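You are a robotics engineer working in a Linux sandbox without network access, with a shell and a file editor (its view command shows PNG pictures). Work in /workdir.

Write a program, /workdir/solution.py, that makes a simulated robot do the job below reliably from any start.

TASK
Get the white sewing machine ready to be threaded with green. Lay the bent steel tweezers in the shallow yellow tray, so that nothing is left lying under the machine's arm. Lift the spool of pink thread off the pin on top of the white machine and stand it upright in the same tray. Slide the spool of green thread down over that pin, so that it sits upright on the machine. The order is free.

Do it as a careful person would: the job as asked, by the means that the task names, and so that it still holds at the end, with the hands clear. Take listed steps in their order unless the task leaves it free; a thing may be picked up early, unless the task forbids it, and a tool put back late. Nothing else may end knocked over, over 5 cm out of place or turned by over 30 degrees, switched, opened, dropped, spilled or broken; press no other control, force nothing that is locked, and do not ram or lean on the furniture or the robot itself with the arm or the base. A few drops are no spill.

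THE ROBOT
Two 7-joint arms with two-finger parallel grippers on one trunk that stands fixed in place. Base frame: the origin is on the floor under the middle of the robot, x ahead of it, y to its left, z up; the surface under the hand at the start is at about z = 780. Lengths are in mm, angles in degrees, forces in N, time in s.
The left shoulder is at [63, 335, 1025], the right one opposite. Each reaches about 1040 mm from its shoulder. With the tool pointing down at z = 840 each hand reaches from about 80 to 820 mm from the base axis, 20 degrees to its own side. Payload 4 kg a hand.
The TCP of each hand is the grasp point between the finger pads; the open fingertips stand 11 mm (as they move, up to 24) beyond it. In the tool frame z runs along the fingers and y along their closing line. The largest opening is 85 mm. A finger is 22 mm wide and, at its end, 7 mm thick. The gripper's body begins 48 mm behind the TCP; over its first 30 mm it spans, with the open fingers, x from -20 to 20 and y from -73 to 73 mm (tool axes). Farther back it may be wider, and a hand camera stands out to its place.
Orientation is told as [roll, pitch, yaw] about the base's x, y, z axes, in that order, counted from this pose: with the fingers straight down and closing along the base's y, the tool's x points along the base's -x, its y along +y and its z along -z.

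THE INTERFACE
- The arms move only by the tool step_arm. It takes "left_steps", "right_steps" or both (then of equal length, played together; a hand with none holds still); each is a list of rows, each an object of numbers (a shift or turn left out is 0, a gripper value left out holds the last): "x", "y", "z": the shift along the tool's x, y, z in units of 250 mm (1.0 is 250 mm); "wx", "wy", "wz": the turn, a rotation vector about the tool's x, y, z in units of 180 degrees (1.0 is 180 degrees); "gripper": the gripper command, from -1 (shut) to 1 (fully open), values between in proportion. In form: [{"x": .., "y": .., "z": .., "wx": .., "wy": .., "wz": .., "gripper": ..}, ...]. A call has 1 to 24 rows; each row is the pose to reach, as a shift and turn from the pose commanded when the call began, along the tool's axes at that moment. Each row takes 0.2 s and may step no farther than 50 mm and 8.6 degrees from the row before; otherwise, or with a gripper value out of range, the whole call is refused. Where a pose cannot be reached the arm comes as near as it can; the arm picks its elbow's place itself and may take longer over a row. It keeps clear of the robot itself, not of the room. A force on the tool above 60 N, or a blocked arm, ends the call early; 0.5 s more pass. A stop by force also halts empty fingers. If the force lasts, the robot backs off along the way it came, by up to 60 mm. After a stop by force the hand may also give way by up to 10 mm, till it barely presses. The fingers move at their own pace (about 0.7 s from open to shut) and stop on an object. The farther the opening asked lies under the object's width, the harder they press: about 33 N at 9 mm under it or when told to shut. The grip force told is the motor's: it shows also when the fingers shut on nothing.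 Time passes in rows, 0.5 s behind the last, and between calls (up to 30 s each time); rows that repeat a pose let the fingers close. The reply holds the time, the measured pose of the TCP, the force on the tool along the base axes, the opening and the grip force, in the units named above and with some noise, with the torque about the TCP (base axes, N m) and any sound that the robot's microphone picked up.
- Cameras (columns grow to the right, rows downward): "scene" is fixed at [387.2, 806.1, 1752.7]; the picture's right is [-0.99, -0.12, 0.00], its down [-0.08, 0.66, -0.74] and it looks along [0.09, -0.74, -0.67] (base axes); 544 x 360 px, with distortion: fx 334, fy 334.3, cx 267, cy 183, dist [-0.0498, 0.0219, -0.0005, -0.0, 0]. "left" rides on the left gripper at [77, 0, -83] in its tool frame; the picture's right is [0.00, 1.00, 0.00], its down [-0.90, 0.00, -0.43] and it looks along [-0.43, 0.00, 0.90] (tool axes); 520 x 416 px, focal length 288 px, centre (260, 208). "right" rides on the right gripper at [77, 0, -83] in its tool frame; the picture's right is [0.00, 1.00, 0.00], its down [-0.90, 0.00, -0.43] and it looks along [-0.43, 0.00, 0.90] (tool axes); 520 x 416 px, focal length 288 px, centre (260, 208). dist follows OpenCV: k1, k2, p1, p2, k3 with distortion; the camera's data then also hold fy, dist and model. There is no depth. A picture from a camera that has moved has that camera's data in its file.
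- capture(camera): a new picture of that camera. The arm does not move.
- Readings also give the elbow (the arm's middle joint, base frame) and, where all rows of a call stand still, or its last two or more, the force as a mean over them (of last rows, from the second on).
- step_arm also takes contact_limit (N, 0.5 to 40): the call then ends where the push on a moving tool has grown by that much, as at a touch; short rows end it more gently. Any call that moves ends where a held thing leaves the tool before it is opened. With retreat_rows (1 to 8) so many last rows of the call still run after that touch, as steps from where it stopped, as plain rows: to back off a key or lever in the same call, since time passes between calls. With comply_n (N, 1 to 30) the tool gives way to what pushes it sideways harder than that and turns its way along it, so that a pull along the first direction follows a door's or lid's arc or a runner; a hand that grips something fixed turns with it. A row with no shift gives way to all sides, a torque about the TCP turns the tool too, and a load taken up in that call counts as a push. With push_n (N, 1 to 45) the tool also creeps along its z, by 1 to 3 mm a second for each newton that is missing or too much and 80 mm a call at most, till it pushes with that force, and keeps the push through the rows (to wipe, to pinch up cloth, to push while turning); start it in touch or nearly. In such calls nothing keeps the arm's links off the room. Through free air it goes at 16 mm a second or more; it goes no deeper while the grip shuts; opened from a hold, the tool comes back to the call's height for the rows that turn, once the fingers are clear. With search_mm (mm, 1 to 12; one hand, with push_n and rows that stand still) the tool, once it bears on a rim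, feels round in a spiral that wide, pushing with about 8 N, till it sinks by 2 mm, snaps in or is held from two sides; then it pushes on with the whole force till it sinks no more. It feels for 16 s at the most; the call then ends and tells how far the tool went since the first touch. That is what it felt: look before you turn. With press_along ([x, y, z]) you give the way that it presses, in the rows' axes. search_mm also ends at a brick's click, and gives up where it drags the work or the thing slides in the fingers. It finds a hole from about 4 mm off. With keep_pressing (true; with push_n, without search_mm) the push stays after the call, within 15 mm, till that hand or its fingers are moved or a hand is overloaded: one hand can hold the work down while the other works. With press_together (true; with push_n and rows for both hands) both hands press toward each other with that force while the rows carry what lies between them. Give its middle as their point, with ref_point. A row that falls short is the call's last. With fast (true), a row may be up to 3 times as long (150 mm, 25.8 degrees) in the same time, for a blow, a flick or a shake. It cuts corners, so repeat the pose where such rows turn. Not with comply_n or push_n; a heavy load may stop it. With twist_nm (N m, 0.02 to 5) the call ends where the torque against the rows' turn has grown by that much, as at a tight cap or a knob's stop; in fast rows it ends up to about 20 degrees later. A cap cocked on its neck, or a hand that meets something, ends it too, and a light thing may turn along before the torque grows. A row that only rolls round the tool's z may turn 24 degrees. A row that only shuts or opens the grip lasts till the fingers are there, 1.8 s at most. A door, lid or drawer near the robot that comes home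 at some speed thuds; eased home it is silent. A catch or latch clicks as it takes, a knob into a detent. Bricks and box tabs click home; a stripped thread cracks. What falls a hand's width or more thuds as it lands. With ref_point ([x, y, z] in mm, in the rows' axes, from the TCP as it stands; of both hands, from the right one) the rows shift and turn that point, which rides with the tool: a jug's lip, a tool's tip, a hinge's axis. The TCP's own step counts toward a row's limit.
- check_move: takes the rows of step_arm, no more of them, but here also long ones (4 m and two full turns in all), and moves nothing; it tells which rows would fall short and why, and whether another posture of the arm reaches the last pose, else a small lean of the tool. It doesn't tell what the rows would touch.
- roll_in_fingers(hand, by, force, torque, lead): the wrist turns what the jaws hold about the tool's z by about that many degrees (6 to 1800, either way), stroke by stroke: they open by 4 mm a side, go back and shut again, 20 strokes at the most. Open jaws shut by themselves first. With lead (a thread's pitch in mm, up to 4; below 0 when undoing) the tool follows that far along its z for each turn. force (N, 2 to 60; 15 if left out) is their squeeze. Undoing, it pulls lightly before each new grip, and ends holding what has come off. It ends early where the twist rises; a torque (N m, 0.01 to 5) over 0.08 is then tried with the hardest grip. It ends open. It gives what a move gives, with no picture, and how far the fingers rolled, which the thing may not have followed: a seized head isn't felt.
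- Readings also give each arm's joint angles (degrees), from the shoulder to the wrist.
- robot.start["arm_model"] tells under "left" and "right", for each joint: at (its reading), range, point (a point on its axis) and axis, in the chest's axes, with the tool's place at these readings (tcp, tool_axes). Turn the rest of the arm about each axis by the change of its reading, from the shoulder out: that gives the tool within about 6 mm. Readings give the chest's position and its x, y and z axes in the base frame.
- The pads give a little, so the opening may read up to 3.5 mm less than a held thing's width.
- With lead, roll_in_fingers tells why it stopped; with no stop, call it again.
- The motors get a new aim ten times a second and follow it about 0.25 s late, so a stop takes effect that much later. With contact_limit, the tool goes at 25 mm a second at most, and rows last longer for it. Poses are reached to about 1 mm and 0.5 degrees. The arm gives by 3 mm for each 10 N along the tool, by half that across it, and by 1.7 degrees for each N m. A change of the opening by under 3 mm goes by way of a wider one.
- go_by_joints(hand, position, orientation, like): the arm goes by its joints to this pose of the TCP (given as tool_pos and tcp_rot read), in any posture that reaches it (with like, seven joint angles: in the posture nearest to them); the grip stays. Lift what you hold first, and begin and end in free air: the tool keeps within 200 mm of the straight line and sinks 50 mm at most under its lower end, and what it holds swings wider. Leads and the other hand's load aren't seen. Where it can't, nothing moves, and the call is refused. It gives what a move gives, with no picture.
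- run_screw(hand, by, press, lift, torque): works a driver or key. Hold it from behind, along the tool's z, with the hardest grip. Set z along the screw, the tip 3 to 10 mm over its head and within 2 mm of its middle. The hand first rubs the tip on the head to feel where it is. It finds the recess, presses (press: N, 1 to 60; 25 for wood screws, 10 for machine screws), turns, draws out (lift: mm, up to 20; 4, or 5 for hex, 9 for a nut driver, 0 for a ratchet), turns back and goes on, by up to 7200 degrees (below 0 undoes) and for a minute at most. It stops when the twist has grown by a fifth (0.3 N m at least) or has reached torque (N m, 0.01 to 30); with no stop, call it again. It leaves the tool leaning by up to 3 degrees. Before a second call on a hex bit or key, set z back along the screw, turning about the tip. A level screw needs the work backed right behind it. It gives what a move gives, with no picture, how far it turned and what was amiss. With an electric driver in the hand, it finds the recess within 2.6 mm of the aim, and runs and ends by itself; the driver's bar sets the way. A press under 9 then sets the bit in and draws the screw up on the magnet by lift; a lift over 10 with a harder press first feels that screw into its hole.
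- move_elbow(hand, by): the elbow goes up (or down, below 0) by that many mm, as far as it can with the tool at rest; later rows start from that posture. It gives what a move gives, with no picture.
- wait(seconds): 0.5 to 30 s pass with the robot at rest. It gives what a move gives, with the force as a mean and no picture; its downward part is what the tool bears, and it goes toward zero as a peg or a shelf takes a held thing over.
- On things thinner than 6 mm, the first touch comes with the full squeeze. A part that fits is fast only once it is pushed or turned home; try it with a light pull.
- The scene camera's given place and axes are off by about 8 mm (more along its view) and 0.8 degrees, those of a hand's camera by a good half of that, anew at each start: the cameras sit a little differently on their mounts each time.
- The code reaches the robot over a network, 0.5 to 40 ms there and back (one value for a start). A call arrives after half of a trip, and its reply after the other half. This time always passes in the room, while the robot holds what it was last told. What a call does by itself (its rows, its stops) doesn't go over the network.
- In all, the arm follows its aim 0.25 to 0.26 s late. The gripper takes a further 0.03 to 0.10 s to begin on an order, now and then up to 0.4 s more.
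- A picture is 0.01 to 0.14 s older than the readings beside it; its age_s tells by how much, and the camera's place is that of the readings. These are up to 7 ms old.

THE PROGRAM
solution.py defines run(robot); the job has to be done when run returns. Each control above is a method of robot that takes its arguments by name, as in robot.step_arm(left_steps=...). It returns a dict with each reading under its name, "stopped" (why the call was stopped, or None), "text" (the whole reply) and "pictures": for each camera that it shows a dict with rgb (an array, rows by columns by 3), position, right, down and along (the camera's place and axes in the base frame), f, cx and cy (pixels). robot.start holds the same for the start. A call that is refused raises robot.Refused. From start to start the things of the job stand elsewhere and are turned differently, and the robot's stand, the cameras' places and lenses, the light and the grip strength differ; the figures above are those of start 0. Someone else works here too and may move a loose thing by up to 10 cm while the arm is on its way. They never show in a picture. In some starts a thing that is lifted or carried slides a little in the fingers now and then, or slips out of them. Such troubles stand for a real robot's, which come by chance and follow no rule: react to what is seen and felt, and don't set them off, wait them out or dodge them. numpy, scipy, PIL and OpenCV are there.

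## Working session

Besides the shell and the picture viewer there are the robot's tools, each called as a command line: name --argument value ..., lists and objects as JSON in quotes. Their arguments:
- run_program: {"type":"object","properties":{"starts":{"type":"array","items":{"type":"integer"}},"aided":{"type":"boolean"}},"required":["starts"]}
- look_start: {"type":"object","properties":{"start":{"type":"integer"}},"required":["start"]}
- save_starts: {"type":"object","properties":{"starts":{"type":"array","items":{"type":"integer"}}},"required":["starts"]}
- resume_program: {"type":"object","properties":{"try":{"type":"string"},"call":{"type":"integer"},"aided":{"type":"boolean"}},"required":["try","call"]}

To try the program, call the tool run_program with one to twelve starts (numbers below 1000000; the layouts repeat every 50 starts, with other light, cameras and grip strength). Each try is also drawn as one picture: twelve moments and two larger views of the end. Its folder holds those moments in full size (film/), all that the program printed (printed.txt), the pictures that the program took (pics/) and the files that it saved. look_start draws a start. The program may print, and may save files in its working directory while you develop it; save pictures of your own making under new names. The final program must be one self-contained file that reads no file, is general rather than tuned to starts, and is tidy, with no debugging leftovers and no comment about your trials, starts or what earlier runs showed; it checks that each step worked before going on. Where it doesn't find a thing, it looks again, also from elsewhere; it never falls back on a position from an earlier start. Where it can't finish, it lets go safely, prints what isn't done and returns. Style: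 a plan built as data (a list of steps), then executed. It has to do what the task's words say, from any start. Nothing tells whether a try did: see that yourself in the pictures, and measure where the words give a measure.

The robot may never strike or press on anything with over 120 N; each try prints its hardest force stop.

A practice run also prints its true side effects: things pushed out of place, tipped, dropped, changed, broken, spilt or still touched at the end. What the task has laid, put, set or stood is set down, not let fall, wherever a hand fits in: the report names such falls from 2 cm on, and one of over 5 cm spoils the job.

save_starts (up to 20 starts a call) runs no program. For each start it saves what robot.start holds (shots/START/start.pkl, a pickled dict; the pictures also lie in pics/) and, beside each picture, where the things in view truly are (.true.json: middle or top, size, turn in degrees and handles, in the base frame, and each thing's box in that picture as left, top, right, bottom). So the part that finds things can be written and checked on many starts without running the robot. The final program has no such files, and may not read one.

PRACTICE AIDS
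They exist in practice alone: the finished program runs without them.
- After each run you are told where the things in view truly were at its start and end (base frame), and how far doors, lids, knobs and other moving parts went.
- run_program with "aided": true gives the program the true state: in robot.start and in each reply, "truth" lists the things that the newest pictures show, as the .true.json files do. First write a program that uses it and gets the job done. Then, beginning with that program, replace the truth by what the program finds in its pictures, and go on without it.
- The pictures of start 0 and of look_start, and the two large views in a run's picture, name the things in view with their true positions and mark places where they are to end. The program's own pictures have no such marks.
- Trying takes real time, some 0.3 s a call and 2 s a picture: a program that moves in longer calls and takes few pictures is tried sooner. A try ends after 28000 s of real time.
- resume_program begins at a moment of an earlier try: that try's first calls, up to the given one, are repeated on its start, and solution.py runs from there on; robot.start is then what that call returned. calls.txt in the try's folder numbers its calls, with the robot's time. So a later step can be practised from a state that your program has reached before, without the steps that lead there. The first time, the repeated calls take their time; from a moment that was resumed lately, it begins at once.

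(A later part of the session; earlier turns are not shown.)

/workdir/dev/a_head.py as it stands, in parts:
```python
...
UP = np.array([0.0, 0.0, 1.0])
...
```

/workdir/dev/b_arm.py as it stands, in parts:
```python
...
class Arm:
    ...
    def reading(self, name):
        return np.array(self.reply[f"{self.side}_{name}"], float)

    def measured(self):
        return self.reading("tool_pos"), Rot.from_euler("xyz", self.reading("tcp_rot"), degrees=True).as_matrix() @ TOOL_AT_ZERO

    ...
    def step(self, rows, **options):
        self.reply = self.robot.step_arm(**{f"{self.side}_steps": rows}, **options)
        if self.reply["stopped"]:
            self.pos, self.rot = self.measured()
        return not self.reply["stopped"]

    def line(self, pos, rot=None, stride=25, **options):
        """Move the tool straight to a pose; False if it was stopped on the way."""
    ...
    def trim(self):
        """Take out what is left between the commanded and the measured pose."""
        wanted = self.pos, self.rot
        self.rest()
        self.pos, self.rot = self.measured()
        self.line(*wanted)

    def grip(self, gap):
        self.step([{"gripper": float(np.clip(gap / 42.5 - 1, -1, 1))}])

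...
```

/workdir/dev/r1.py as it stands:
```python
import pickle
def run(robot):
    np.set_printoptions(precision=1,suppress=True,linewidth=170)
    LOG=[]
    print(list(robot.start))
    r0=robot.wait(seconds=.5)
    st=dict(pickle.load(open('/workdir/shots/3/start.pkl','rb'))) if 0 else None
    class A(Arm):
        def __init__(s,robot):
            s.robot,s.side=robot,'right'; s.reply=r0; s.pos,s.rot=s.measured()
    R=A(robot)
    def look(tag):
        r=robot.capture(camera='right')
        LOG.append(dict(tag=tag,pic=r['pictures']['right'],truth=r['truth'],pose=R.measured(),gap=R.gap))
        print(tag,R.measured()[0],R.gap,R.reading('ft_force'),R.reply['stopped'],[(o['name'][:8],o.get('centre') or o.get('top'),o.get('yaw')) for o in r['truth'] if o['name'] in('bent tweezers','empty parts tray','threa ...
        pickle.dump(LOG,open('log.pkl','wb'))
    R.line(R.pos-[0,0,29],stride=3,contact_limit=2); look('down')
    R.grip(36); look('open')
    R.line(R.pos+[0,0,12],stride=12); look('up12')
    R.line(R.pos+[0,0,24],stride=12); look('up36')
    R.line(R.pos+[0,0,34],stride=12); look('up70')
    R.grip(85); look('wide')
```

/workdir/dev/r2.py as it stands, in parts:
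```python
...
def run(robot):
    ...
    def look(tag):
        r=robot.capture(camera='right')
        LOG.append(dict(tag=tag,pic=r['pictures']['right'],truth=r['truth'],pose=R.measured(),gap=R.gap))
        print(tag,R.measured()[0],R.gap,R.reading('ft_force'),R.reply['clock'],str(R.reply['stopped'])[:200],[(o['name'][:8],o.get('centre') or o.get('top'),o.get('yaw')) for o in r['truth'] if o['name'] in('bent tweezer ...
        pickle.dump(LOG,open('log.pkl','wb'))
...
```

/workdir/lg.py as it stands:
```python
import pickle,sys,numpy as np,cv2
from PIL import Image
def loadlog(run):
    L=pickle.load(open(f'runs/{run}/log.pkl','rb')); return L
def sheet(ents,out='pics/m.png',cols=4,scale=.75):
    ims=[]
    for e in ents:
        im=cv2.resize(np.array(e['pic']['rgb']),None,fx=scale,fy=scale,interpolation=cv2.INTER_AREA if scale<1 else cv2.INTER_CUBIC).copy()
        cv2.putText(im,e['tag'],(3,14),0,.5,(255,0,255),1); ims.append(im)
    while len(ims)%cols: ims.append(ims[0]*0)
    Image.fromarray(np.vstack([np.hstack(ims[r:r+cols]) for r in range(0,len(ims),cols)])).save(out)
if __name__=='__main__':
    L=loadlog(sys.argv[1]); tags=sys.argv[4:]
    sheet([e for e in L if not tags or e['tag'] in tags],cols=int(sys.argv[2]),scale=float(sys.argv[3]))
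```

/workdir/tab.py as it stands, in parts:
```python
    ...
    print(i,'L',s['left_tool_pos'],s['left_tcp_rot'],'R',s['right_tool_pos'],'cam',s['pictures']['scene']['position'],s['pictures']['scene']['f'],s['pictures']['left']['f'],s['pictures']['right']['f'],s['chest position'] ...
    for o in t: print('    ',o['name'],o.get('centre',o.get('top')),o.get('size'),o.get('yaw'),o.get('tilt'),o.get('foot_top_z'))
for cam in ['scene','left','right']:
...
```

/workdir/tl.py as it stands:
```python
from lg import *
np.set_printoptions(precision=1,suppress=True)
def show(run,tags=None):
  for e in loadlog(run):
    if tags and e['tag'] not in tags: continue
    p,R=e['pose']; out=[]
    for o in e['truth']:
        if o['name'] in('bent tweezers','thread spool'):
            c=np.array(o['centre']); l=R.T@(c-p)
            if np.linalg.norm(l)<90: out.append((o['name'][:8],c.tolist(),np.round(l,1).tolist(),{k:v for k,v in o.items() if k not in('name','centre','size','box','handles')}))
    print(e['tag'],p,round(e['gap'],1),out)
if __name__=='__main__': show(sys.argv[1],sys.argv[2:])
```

```bash
cd /workdir && python3 tl.py 019_start4 atpink pinkheld pinbare pretray2 overtray2; python3 tl.py 019_start9 twout overtray pinkheld pinbare overtray2 greenheld prepin; python3 lg.py 019_start4 3 1 pinkheld pinbare overtray2
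```

```text
atpink [ 746.9 -107.  1102.3] 46.2 [('thread s', [752.0, -105.0, 1093.0], [-5.3, -0.3, 9.4], {'yaw': 96.0, 'tilt': 0, 'foot_top_z': [1071.0, 1114.0]})]
pinkheld [ 746.9 -107.  1102.4] 27.1 [('thread s', [752.0, -105.0, 1093.0], [-5.4, -0.3, 9.4], {'yaw': 100.0, 'tilt': 0, 'foot_top_z': [1071.0, 1115.0]})]
pinbare [ 680.2 -128.3 1160.4] 28.4 [('thread s', [688.0, -125.0, 1133.0], [-19.5, -0.6, 21.0], {'yaw': 49.0, 'tilt': 16, 'foot_top_z': [1108.0, 1159.0]})]
pretray2 [380.3 130.2 926.9] 28.4 [('thread s', [381.0, 138.0, 899.0], [-19.5, -1.4, 21.4], {'yaw': 105.0, 'tilt': 14, 'foot_top_z': [874.0, 924.0]})]
overtray2 [403.1 308.5 839.9] 28.4 [('bent twe', [418.0, 273.0, 787.0], [-54.7, 34.1, 11.2], {'yaw': 58.0, 'tilt': 1, 'foot_top_z': [782.0, 792.0]}), ('thread s', [408.0, 316.0, 813.0], [-18.8, -1.1, 21.2], {'yaw': 81.0, 'tilt': 16, 'foot_top_z': [787.0, 838.0]})]
twout [489.  -21.4 923.2] 1.6 [('bent twe', [494.0, -22.0, 906.0], [-13.5, 0.6, 11.8], {'yaw': 2.0, 'tilt': 1, 'foot_top_z': [900.0, 911.0]})]
overtray [375.9 220.9 833.2] 1.6 [('bent twe', [375.0, 224.0, 815.0], [-14.2, 1.0, 11.8], {'yaw': 123.0, 'tilt': 1, 'foot_top_z': [809.0, 821.0]})]
pinkheld [ 697.6 -155.6 1103.3] 27.6 [('thread s', [702.0, -154.0, 1093.0], [-6.6, -0.3, 9.2], {'yaw': 100.0, 'tilt': 1, 'foot_top_z': [1071.0, 1115.0]})]
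pinbare [ 628.5 -176.4 1161.8] 27.6 [('thread s', [633.0, -175.0, 1152.0], [-6.1, -0.1, 9.0], {'yaw': 100.0, 'tilt': 1, 'foot_top_z': [1130.0, 1173.0]})]
overtray2 [381.5 258.3 839.9] 27.6 [('bent twe', [375.0, 226.0, 787.0], [-62.1, 5.0, -1.7], {'yaw': 122.0, 'tilt': 1, 'foot_top_z': [782.0, 792.0]}), ('thread s', [383.0, 262.0, 830.0], [-6.6, 0.2, 8.4], {'yaw': 155.0, 'tilt': 1, 'foot_top_z': [808.0, 851.0]})]
greenheld [206.2  83.4 901.7] 26.6 [('thread s', [203.0, 88.0, 891.0], [-6.5, 0.5, 10.2], {'yaw': -94.0, 'tilt': 0, 'foot_top_z': [869.0, 912.0]})]
prepin [ 629.4 -175.2 1161. ] 26.6 [('thread s', [630.0, -175.0, 1148.0], [-10.9, -0.0, 7.0], {'yaw': 150.0, 'tilt': 3, 'foot_top_z': [1126.0, 1171.0]})]
```

View /workdir/pics/m.png

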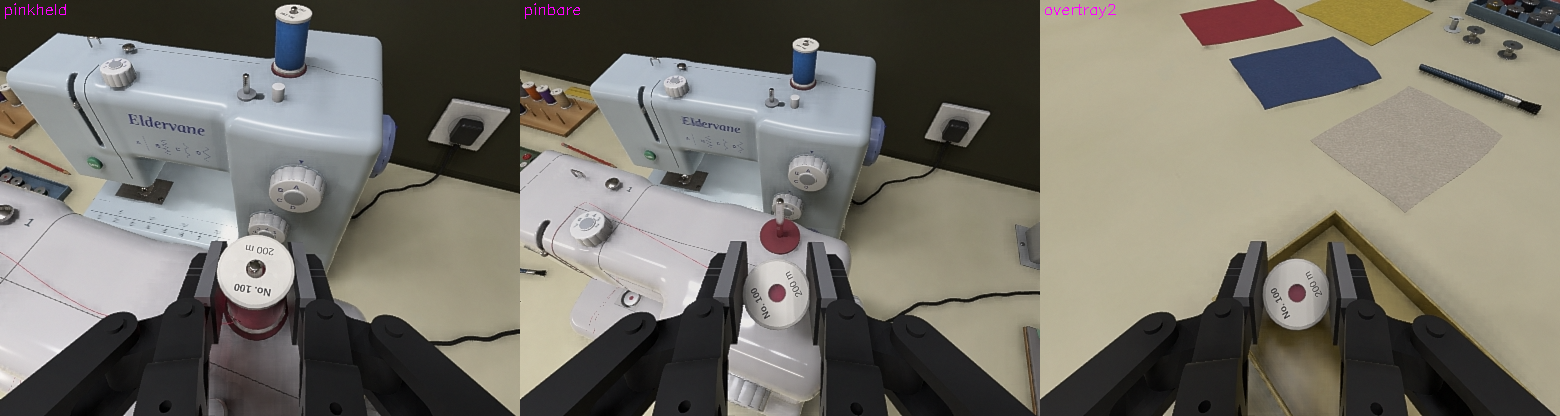

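```bash
cd /workdir
tail -14 runs/019_start3/calls.txt | tr '\n' ';'; python3 - <<'E'
s=open('dev/r1.py').read()
i=s.index("    R.line(R.pos-[0,0,29]")
s=s[:i].replace("    print(list(robot.start))\n","").replace("[1]>100","[2]>1000 and (o.get('centre') or o.get('top'))[0]<800").replace(",R.reply['stopped'],",",R.reading('wrist_torque')*100,R.reply['clock'],str(R.reply['stopped'])[:70],").replace("o.get('yaw')","o.get('tilt')")
open('dev/r2.py','w').write(s+"""    p0=R.pos.copy(); rot=R.rot.copy(); foot=np.array([752,-205,1125.])
    for tilt in (5,-5):
        T=Rot.from_rotvec(rot[:,1]*tilt,degrees=True).as_matrix()
        R.line(foot+T@(p0-foot),T@rot); R.line(R.pos-[0,0,58],stride=3,contact_limit=3); look('tilt%d'%tilt)
        R.step([{}]*2,push_n=6,search_mm=6,press_along=(R.rot.T@-UP).tolist()); R.pos,R.rot=R.measured(); look('search')
        R.step([{}]*12,push_n=18,comply_n=4,press_along=(R.rot.T@-UP).tolist()); R.pos,R.rot=R.measured(); look('push'); print(R.rot[:,2]*100)
        R.grip(46); R.trim(); R.line(p0-[0,0,54],rot); R.grip(0); R.line(p0,stride=8)
""")
E
cat dev/a_head.py dev/b_arm.py dev/r2.py > solution.py
```

```text
93 150.4 s go_by_joints;94 151.4 s wait;95 151.5 s capture;96 152.7 s step_arm;97 153.7 s wait;98 153.7 s capture;99 155.2 s step_arm;100 175.3 s step_arm;101 176.3 s wait;102 176.4 s capture;103 177.8 s step_arm;104 179.1 s step_arm;105 180.1 s wait;106 180.2 s capture;
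```

resume_program --try "019_start3" --call 98 --aided true

```text
start 3: the program ran to its end; ended at 197 s after 27 calls; force stops 0; side effects: spool green is still touched; picture: runs/020_start3/film.png
truly, at the start (base frame, mm): bent tweezers middle [718.0, -76.0, 865.0], turned 62.0 degrees; empty parts tray top [420.0, 180.0, 782.0], turned -90.0 degrees; thread spool middle [752.0, -205.0, 1093.0], turned 96.0 degrees; thread spool middle [457.0, -79.0, 801.0], turned 158.0 degrees; front machine spool pin top [752.0, -205.0, 1071.0], turned -90.0 degrees; front machine stitch dial middle [646.0, -208.0, 1010.0], turned to 0.0 degrees (shut 0.0, open 180.0); front machine bobbin winder middle [706.0, -178.0, 1076.0], slid to 0.0 (shut 0.0, open 10.0); front machine tension dial middle [708.0, -62.0, 1073.0], turned to 80.0 degrees (shut 0.0, open 200.0); front machine stitch length dial middle [646.0, -208.0, 944.0], turned to 40.0 degrees (shut 0.0, open 120.0)
truly, at the end (base frame, mm): empty parts tray top [421.0, 181.0, 782.0], turned -90.0 degrees; thread spool middle [406.0, 213.0, 804.0], turned 155.0 degrees; thread spool middle [755.0, -203.0, 1141.0], turned 83.0 degrees; front machine spool pin top [752.0, -205.0, 1071.0], turned -90.0 degrees; front machine tension dial middle [708.0, -62.0, 1073.0], turned to 80.0 degrees (shut 0.0, open 200.0); front machine stitch dial middle [646.0, -208.0, 1010.0], turned to 0.0 degrees (shut 0.0, open 180.0); rear machine stitch dial middle [873.0, -199.0, 1008.0], turned to 0.0 degrees (shut 0.0, open 180.0); rear machine bobbin winder middle [910.0, -141.0, 1073.0], slid to 0.0 (shut 0.0, open 10.0); thread spool middle [958.0, -163.0, 1093.0], turned 65.0 degrees;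 front machine stitch length dial middle [646.0, -208.0, 944.0], turned to 40.0 degrees (shut 0.0, open 120.0); sewing machine middle [707.0, -102.0, 949.0], turned -90.0 degrees; rear machine tension dial middle [900.0, -25.0, 1073.0], turned to 80.0 degrees (shut 0.0, open 200.0); rear machine stitch length dial middle [871.0, -175.0, 930.0], turned to 40.0 degrees (shut 0.0, open 120.0); rear machine handwheel middle [967.0, -262.0, 998.0], turned to 0.0 degrees (shut 0.0, open 360.0); front machine reverse lever middle [645.0, -208.0, 890.0], slid to -0.0 (shut 0.0, open 13.0); rear machine take-up lever middle [884.0, 16.0, 1045.0], slid to 0.0 (shut 0.0, open 46.0)
truly, parts that move: front machine stitch dial turns from 0 (shut) to 180 (open) degrees: 0 at the start, 0 to 0 on the way, 0 at the end; front machine bobbin winder slides from 0 (shut) to 10 (open) mm: 0 at the start, 0 to 0 on the way, 0 at the end; front machine tension dial turns from 0 (shut) to 200 (open) degrees: 80 at the start, 80 to 80 on the way, 80 at the end; front machine stitch length dial turns from 0 (shut) to 120 (open) degrees: 40 at the start, 40 to 40 on the way, 40 at the end; front machine reverse lever slides from 0 (shut) to 13 (open) mm: -0 at the start, -0 to -0 on the way, -0 at the end; front machine handwheel turns from 0 (shut) to 360 (open) degrees: -0 at the start, -0 to -0 on the way, -0 at the end; tweezers leg turns from 0 (shut) to 3 (open) degrees: -0 at the start, -0 to 3.1 on the way, -0 at the end; sewing pedal turns from 0 (shut) to 10 (open) degrees: -0 at the start, -0 to -0 on the way, -0 at the end
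tilt5 [ 744.8 -206.4 1132.9] 27.5 [ 1.3 -0.2 -0.1] [-2. -4. -2.] 158.0 stopped in row 10 (right hand): the force on the tool changed by as mu [('thread s', [750.0, -205.0, 1123.0], 5)]
search [ 746.8 -206.3 1104.2] 27.5 [1.3 0.6 0.7] [-1.  1. -1.] 164.0 stopped in row 2 (right hand): it sank and bears again, or is held fro [('thread s', [752.0, -205.0, 1094.0], 3)]
push [ 747.1 -206.  1103.4] 27.5 [-1.9  0.4 18. ] [-7. 19. -3.] 167.0 None [('thread s', [752.0, -205.0, 1093.0], 2)]
[ 88.4  17.  -43.5]
tilt-5 [ 750.3 -204.6 1138.4] 27.3 [-0.2 -0.3  0.6] [4. 0. 0.] 176.4 stopped in row 3 (right hand): the force on the tool changed by as muc [('thread s', [755.0, -204.0, 1139.0], 6)]
search [ 747.4 -206.1 1092.8] 27.3 [-0.6  0.4  1.4] [ 0. -6. -3.] 186.3 stopped in row 2 (right hand): it sank and bears again, or is held fro [('thread s', [752.0, -205.0, 1094.0], 2)]
push [ 747.9 -206.  1091.8] 27.3 [-2.5  0.1 17.7] [  0. -20.   3.] 189.3 None [('thread s', [753.0, -205.0, 1093.0], 0)]
[ 84.8  15.9 -50.6]
```

```bash
cd /workdir && ls && wc -l dev/*.py
```

```text
cal.py
cal2.py
dev
lay.py
lg.py
mock.py
mont.py
mounts.pkl
pics
runs
shots
solution.py
start0
t1.py
t2.py
tab.py
tl.py
tm.py
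tv1.py
vd.py
vt.py
z.py
  138 dev/a_head.py
  202 dev/b_arm.py
  163 dev/c_see.py
  136 dev/d_find.py
   14 dev/e1.py
   16 dev/e2.py
   68 dev/e3.py
   68 dev/e4.py
   18 dev/e5.py
   86 dev/e6.py
    8 dev/go0.py
   40 dev/kin.py
   58 dev/lib0.py
   22 dev/r1.py
   22 dev/r2.py
 1059 total
```

```bash
cd /workdir && cat dev/a_head.py dev/b_arm.py
```

```text
"""Get the white sewing machine ready to be threaded with green.

The right arm does the work and finds everything with its own camera; the left arm stands aside.
Lengths are in mm, angles in degrees, places in the base frame unless a name says otherwise.
"""
import copy
import itertools
import warnings
from collections import namedtuple

import cv2
import numpy as np
from scipy.spatial.transform import Rotation as Rot

UP = np.array([0.0, 0.0, 1.0])
TOOL_AT_ZERO = np.diag([-1.0, 1.0, -1.0])
CAMERA_IN_TOOL = np.array([77.0, 0.0, -83.0])
CAMERA_TILT = 25.5

# Sizes of the things and the heights of what they rest on.
TABLE, BED, PIN_FOOT, PIN_LENGTH = 780.0, 859.0, 1071.0, 47.0
SPOOL_HEIGHT, SPOOL_RADIUS = 43.0, 14.0
TWEEZERS_LENGTH = 128.0
TRAY_FLOOR, TRAY_RIM = 782.0, 798.0
TRAY_OUTER, TRAY_INNER = np.array([65.0, 45.0]), np.array([61.0, 41.0])

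# The machine as rounded boxes (low corner, high corner, rounding); origin under the pin, x to its back.
MACHINE = [
    ([-120, -64, 700], [30, 272, BED], 12),     # bed
    ([-96, -62, 800], [30, 58, 1069], 16),      # pillar
    ([-63, 0, 985], [20, 272, 1063], 8),        # arm
    ([-56, 138, 935], [20, 272, 1063], 8),      # head
    ([-32, 186, 850], [8, 216, 950], 2),        # needle and presser foot
    ([-118, -32, 880], [-80, 26, 1040], 10),    # dials and reverse lever
    ([-75, -85, 960], [5, -50, 1040], 10),      # handwheel
    ([-54, -2, 1060], [-38, 36, 1088], 3),      # bobbin winder
    ([-62, 125, 1055], [10, 215, 1082], 5),     # tension dial and thread guides
]
# What stands round it: the second machine, the wall, the pedal, the iron and the small wares.
SURROUNDINGS = [
    ([90, -70, 700], [330, 340, 1125], 10),
    ([200, -2000, 0], [900, 2000, 2500], 0),
    ([-240, -275, 700], [-100, -175, 815], 5),
    ([-330, -2000, 700], [330, -380, 930], 10),
    ([-60, 300, 700], [330, 2000, 870], 10),
]
# The table top and the robot's own uprights, in the base frame.
FIXTURES = [
    ([-2000, -2000, 0], [2000, 2000, TABLE], 0),
    ([-300, -110, 0], [-20, 110, 2000], 50),
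    ([0, -395, 0], [125, -270, 950], 55),
]


class Failure(Exception):
    """A step that could not be done."""


# ---------------------------------------------------------------- geometry

def heading(yaw):
    return np.array([np.cos(np.radians(yaw)), np.sin(np.radians(yaw)), 0.0])


def yaw_of(direction):
    return float(np.degrees(np.arctan2(direction[1], direction[0])))


def unit(vector):
    return vector / np.linalg.norm(vector, axis=-1, keepdims=True)


def about_z(yaw):
    return np.column_stack([heading(yaw), heading(yaw + 90), UP])


def at_height(point, z):
    return np.array([point[0], point[1], z], float)


def wrapped(angle, period=360):
    return (angle + period / 2) % period - period / 2


def aim(yaw, dip):
    """Tool axes for fingers that point along yaw, dip under the horizon, close level and have the camera on top."""
    cos, sin = np.cos(np.radians(dip)), np.sin(np.radians(dip))
    x, z = heading(yaw) * sin + UP * cos, heading(yaw) * cos - UP * sin
    return np.column_stack([x, np.cross(z, x), z])


def viewpoint(target, yaw, dip, distance):
    """The tool pose whose camera looks at target along yaw, dip under the horizon."""
    rot = aim(yaw, dip - CAMERA_TILT)
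    return target - aim(yaw, dip)[:, 2] * distance - rot @ CAMERA_IN_TOOL, rot


def fingertip_reach(gap):
    """How far the fingertips stand beyond the TCP; they swing forward as they shut."""
    return np.sqrt(57.5 ** 2 - (gap / 2 - 5.5) ** 2) - 33


def block(*spans, n=3):
    return list(itertools.product(*[np.linspace(a, b, n) for a, b in spans]))


def hand_points(gap):
    """Points on the outside of the hand, in the tool frame."""
    tip, points = fingertip_reach(gap), []
    for side in (1, -1):
        points += [(x, side * y, z) for x in (-11, 11) for y in (gap / 2, gap / 2 + 7)
                   for z in np.linspace(tip, tip - 37, 7)]
        points += [(x, side * ((gap / 2 + 32) * (1 - t) + 68 * t), (tip - 51) * (1 - t) - 78 * t)
                   for x in (-13.5, 13.5) for t in np.linspace(0, 1, 6)]
        points += block((-13.5, 13.5), (side * 30, side * 62), (-80, -90), n=2)
        points += block((-20, 20), (side * 13, side * (gap / 2 + 14)), (tip - 44, -80))
    points += block((-35, -63), (-17, 17), (-77, -120))
    points += block((40, 85), (-45, 45), (-135, -165))
    points += [(x, y, z) for y in (-14, 14) for x, z in ((63, -90), (89, -78), (101, -104), (75, -116))]
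    points += [(45 * np.cos(a), 45 * np.sin(a), z) for z in (-100, -140, -180) for a in np.arange(12) * np.pi / 6]
    return np.array(points, float)


def placed_boxes(boxes, origin=(0, 0), yaw=0):
    return [(at_height(origin, 0), about_z(yaw), np.add(low, r), np.subtract(high, r), r) for low, high, r in boxes]


def clearance(boxes, points):
    """Distance from each point to the nearest box, below zero inside one."""
    nearest = np.full(points.shape[:-1], np.inf)
    for origin, axes, low, high, rounding in boxes:
        local = (points - origin) @ axes
        out = np.maximum(low - local, local - high)
        distance = np.linalg.norm(np.maximum(out, 0), axis=-1) + np.minimum(out.max(-1), 0) - rounding
        nearest = np.minimum(nearest, distance)
    return nearest


# ---------------------------------------------------------------- the arm

class Kinematics:
    """Forward and inverse kinematics of one arm, for many postures at once."""

    def __init__(self, start, side):
        model, chest = start["arm_model"][side], np.array(start["chest position"])
        self.at = np.array(model["at"])
        self.low, self.high = np.array(model["range"]).T
        self.axis = np.array(model["axis"]) / np.linalg.norm(model["axis"], axis=1, keepdims=True)
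        self.point = np.array(model["point"]) + chest
        self.tcp = np.array(model["tcp"]) + chest
        self.tool = Rot.from_matrix(np.array(model["tool_axes"]).T).as_matrix()

    def forward(self, q):
        """TCP, tool axes, joint points and Jacobian (lengths in units of 300 mm)."""
        q = np.atleast_2d(q)
        rot, shift = np.tile(np.eye(3), (len(q), 1, 1)), np.zeros((len(q), 3))
        points, axes = [], []
        for j in range(7):
            points.append(rot @ self.point[j] + shift)
            axes.append(rot @ self.axis[j])
            angle, cross = np.radians(q[:, j] - self.at[j])[:, None, None], np.cross(np.eye(3), self.axis[j])
            rot = rot @ (np.eye(3) + np.sin(angle) * cross + (1 - np.cos(angle)) * (cross @ cross))
            shift = points[-1] - rot @ self.point[j]
        tcp, points, axes = rot @ self.tcp + shift, np.stack(points, 1), np.stack(axes, 1)
        return tcp, rot @ self.tool, points, np.concatenate([np.cross(axes, tcp[:, None] - points) / 300, axes], 2)

    def solve(self, pos, rot, q, rounds):
        """Postures near q that reach the poses, and which of them do."""
        for _ in range(rounds):
            tcp, tool, _, jac = self.forward(q)
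            error = np.hstack([(pos - tcp) / 300, Rot.from_matrix(rot @ tool.transpose(0, 2, 1)).as_rotvec()])
            normal = jac.transpose(0, 2, 1) @ jac + 2e-3 * np.eye(6)
            step = (jac @ np.linalg.solve(normal, error[..., None]))[..., 0]
            step /= np.maximum(1, np.abs(step).max(1, keepdims=True) / 0.4)
            q = np.clip(q + np.degrees(step), self.low + 1, self.high - 1)
        return q, np.linalg.norm(error, axis=1) < 0.005

    def link_points(self, q):
        """Points along the middle of the upper arm, the forearm and the wrist."""
        tcp, tool, points, _ = self.forward(q)
        chain = [points[:, 1], points[:, 3], points[:, 5], tcp - 190 * tool[:, :, 2]]
        return np.stack([a + (b - a) * t for a, b in zip(chain, chain[1:]) for t in np.linspace(0.2, 1, 5)], 1)

    def strain(self, q):
        """A cost that grows near the joints' limits and near singular postures."""
        margin = np.minimum(q - self.low, self.high - q)
        weakest = np.linalg.svd(self.forward(q)[3], compute_uv=False)[:, -1]
        return (np.maximum(0, 1 - margin / 20) ** 2).sum(1) * 60 + np.maximum(0, 1 - weakest / 0.2) ** 2 * 30


class Arm:
    """One arm: planned moves by its joints, straight moves of the tool, and the fingers."""
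    LINK_RADIUS = 52

    def __init__(self, robot, side, obstacles):
        self.robot, self.side, self.obstacles = robot, side, obstacles
        self.kinematics = Kinematics(robot.start, side)
        self.random = np.random.default_rng(0)
        self.reply = robot.start
        self.pos, self.rot = self.measured()    # the pose that is commanded

    def reading(self, name):
        return np.array(self.reply[f"{self.side}_{name}"], float)

    def measured(self):
        return self.reading("tool_pos"), Rot.from_euler("xyz", self.reading("tcp_rot"), degrees=True).as_matrix() @ TOOL_AT_ZERO

    @property
    def gap(self):
        return float(self.reading("finger_gap"))

    def step(self, rows, **options):
        self.reply = self.robot.step_arm(**{f"{self.side}_steps": rows}, **options)
        if self.reply["stopped"]:
            self.pos, self.rot = self.measured()
        return not self.reply["stopped"]

    def line(self, pos, rot=None, stride=25, **options):
        """Move the tool straight to a pose; False if it was stopped on the way."""
        rot = self.rot if rot is None else rot
        while True:
            shift = self.rot.T @ (pos - self.pos)
            turn = Rot.from_matrix(self.rot.T @ rot).as_rotvec(degrees=True)
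            count = int(max(np.linalg.norm(shift) / stride, np.linalg.norm(turn) / 5)) + 1
            shares = np.arange(1, min(count, 24) + 1) / count
            rows = [dict(zip(("x", "y", "z", "wx", "wy", "wz"), (np.r_[shift / 250, turn / 180] * s).tolist()))
                    for s in shares]
            if not self.step(rows, **options):
                return False
            self.pos = self.pos + self.rot @ shift * shares[-1]
            self.rot = self.rot @ Rot.from_rotvec(turn * shares[-1], degrees=True).as_matrix()
            if count <= 24:
                return True

    def rest(self):
        self.reply = self.robot.wait(seconds=0.5)

    def trim(self):
        """Take out what is left between the commanded and the measured pose."""
        wanted = self.pos, self.rot
        self.rest()
        self.pos, self.rot = self.measured()
        self.line(*wanted)

    def grip(self, gap):
        self.step([{"gripper": float(np.clip(gap / 42.5 - 1, -1, 1))}])

    def link_clearance(self, q):
        points = self.kinematics.link_points(q)
        tcp, tool, joints, _ = self.kinematics.forward(q)
        hand = tcp[:, None] - tool[:, None, :, 2] * np.array([0, 60, 120])[:, None]
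        upper = np.concatenate([joints[:, 1:2], points[:, :4]], 1)
        own = np.linalg.norm(hand[:, :, None] - upper[:, None], axis=-1).min((1, 2)) - 160
        return np.minimum(own, clearance(self.obstacles(), points[:, 1:]).min(1) - self.LINK_RADIUS)

    def postures(self, options):
        """For options (cost, poses) the postures from which the poses can be passed in turn, cheapest first."""
        kin, now = self.kinematics, self.reading("joint angles")
        each = int(np.clip(1500 // len(options), 8, 60))
        owner = np.repeat(np.arange(len(options)), each)
        easy = np.array([0, 45, 0, 95, 0, 0, 0])
        q = easy + self.random.normal(size=(len(owner), 7)) * [45, 20, 35, 25, 50, 40, 60]
        q[::each] = now
        cost, first = np.array([option[0] for option in options], float)[owner], None
        strain = np.zeros(len(owner))
        for k in range(len(options[0][1])):
            pos, rot = (np.array([option[1][k][i] for option in options])[owner] for i in (0, 1))
            before = q
            q, good = kin.solve(pos, rot, q, 20 if k else 45)
            first = first if k else q
            room = self.link_clearance(q)
            good &= (room > 15) & (np.minimum(q - kin.low, kin.high - q).min(1) > 4)
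            if k:
                good &= np.abs(q - before).max(1) < 50
            strain = np.maximum(strain, kin.strain(q) + np.maximum(0, 70 - room) * 0.5)
            owner, q, first, cost, strain = (a[good] for a in (owner, q, first, cost, strain))
            if not len(owner):
                return []
        cost += strain + np.abs(first - now).max(1) * 0.1 + np.abs(first - easy) @ [0.03, 0.1, 0.08, 0, 0.06, 0, 0.06]
        return [(owner[i], first[i]) for i in np.argsort(cost)]

    def room(self, q):
        """The least room round the arm, the hand and what it may hold, in each posture."""
        tcp, tool, _, _ = self.kinematics.forward(q)
        load = [(x, y, z) for x in (-30, 30) for y in (-15, 15) for z in (-20, 60)] if self.loaded else []
        points = tcp[:, None] + np.vstack([hand_points(self.gap)[::2], *load]) @ tool.transpose(0, 2, 1)
        return np.minimum(self.link_clearance(q), clearance(self.obstacles(), points).min(1))

    @property
    def loaded(self):
        return self.reading("gripper_force") > 3

    def is_free(self, *postures):
        """Whether the way keeps 35 mm of room; near its two ends it may be as tight as they are."""
        legs = [np.linspace(a, b, int(np.abs(b - a).max() / 2) + 2) for a, b in zip(postures, postures[1:])]
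        room = self.room(np.vstack(legs))
        steps = np.arange(len(room))
        needed = np.minimum(35, np.minimum(room[0] - 2 + steps, room[-1] - 2 + steps[::-1]))
        return bool((room >= needed).all())

    def route(self, goal):
        """Postures that lead to the goal with room to spare, or None."""
        now = self.reading("joint angles")
        if self.is_free(now, goal):
            return [goal]
        share = self.random.uniform(0, 1, (600, 1))
        vias = now + (goal - now) * share + self.random.normal(size=(600, 7)) * self.random.uniform(4, 30, (600, 1))
        vias = np.clip(vias, self.kinematics.low + 5, self.kinematics.high - 5)
        vias = vias[self.room(vias) > 60]
        length = np.linalg.norm(vias - now, axis=1) + np.linalg.norm(vias - goal, axis=1)
        return next(([via, goal] for via in vias[np.argsort(length)[:120:2]] if self.is_free(now, via, goal)), None)

    def swing(self, goal, pose=None):
        """Go straight in joint space, in pieces short enough for the robot to take them as they are."""
        now = self.reading("joint angles")
        tcp = self.kinematics.forward(np.linspace(now, goal, 21))[0]
        bulge = np.linalg.norm(tcp - np.linspace(tcp[0], tcp[-1], 21), axis=1).max()
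        if bulge > 110 or tcp[:, 2].min() < min(tcp[0, 2], tcp[-1, 2]) - 30:
            return self.swing((now + goal) / 2) and self.swing(goal, pose)
        pos, rot = pose or [a[0] for a in self.kinematics.forward(goal)[:2]]
        with warnings.catch_warnings():
            warnings.simplefilter("ignore")
            angles = Rot.from_matrix(rot @ TOOL_AT_ZERO).as_euler("xyz", degrees=True)
        try:
            self.reply = self.robot.go_by_joints(hand=self.side, position=pos.tolist(), orientation=angles.tolist(),
                                                 like=goal.tolist())
        except self.robot.Refused:
            return False
        self.pos, self.rot = self.measured() if self.reply["stopped"] else (pos, rot)
        return not self.reply["stopped"]

    def travel(self, options):
        """Go to the first pose of the best option (cost, poses, ...) that can be carried out, and return that option."""
        for index, goal in self.postures(options)[:40:4] if options else []:
            route = self.route(goal)
            if route and all(self.swing(via) for via in route[:-1]) and self.swing(goal, options[index][1][0]):
                return options[index]
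        return None
```

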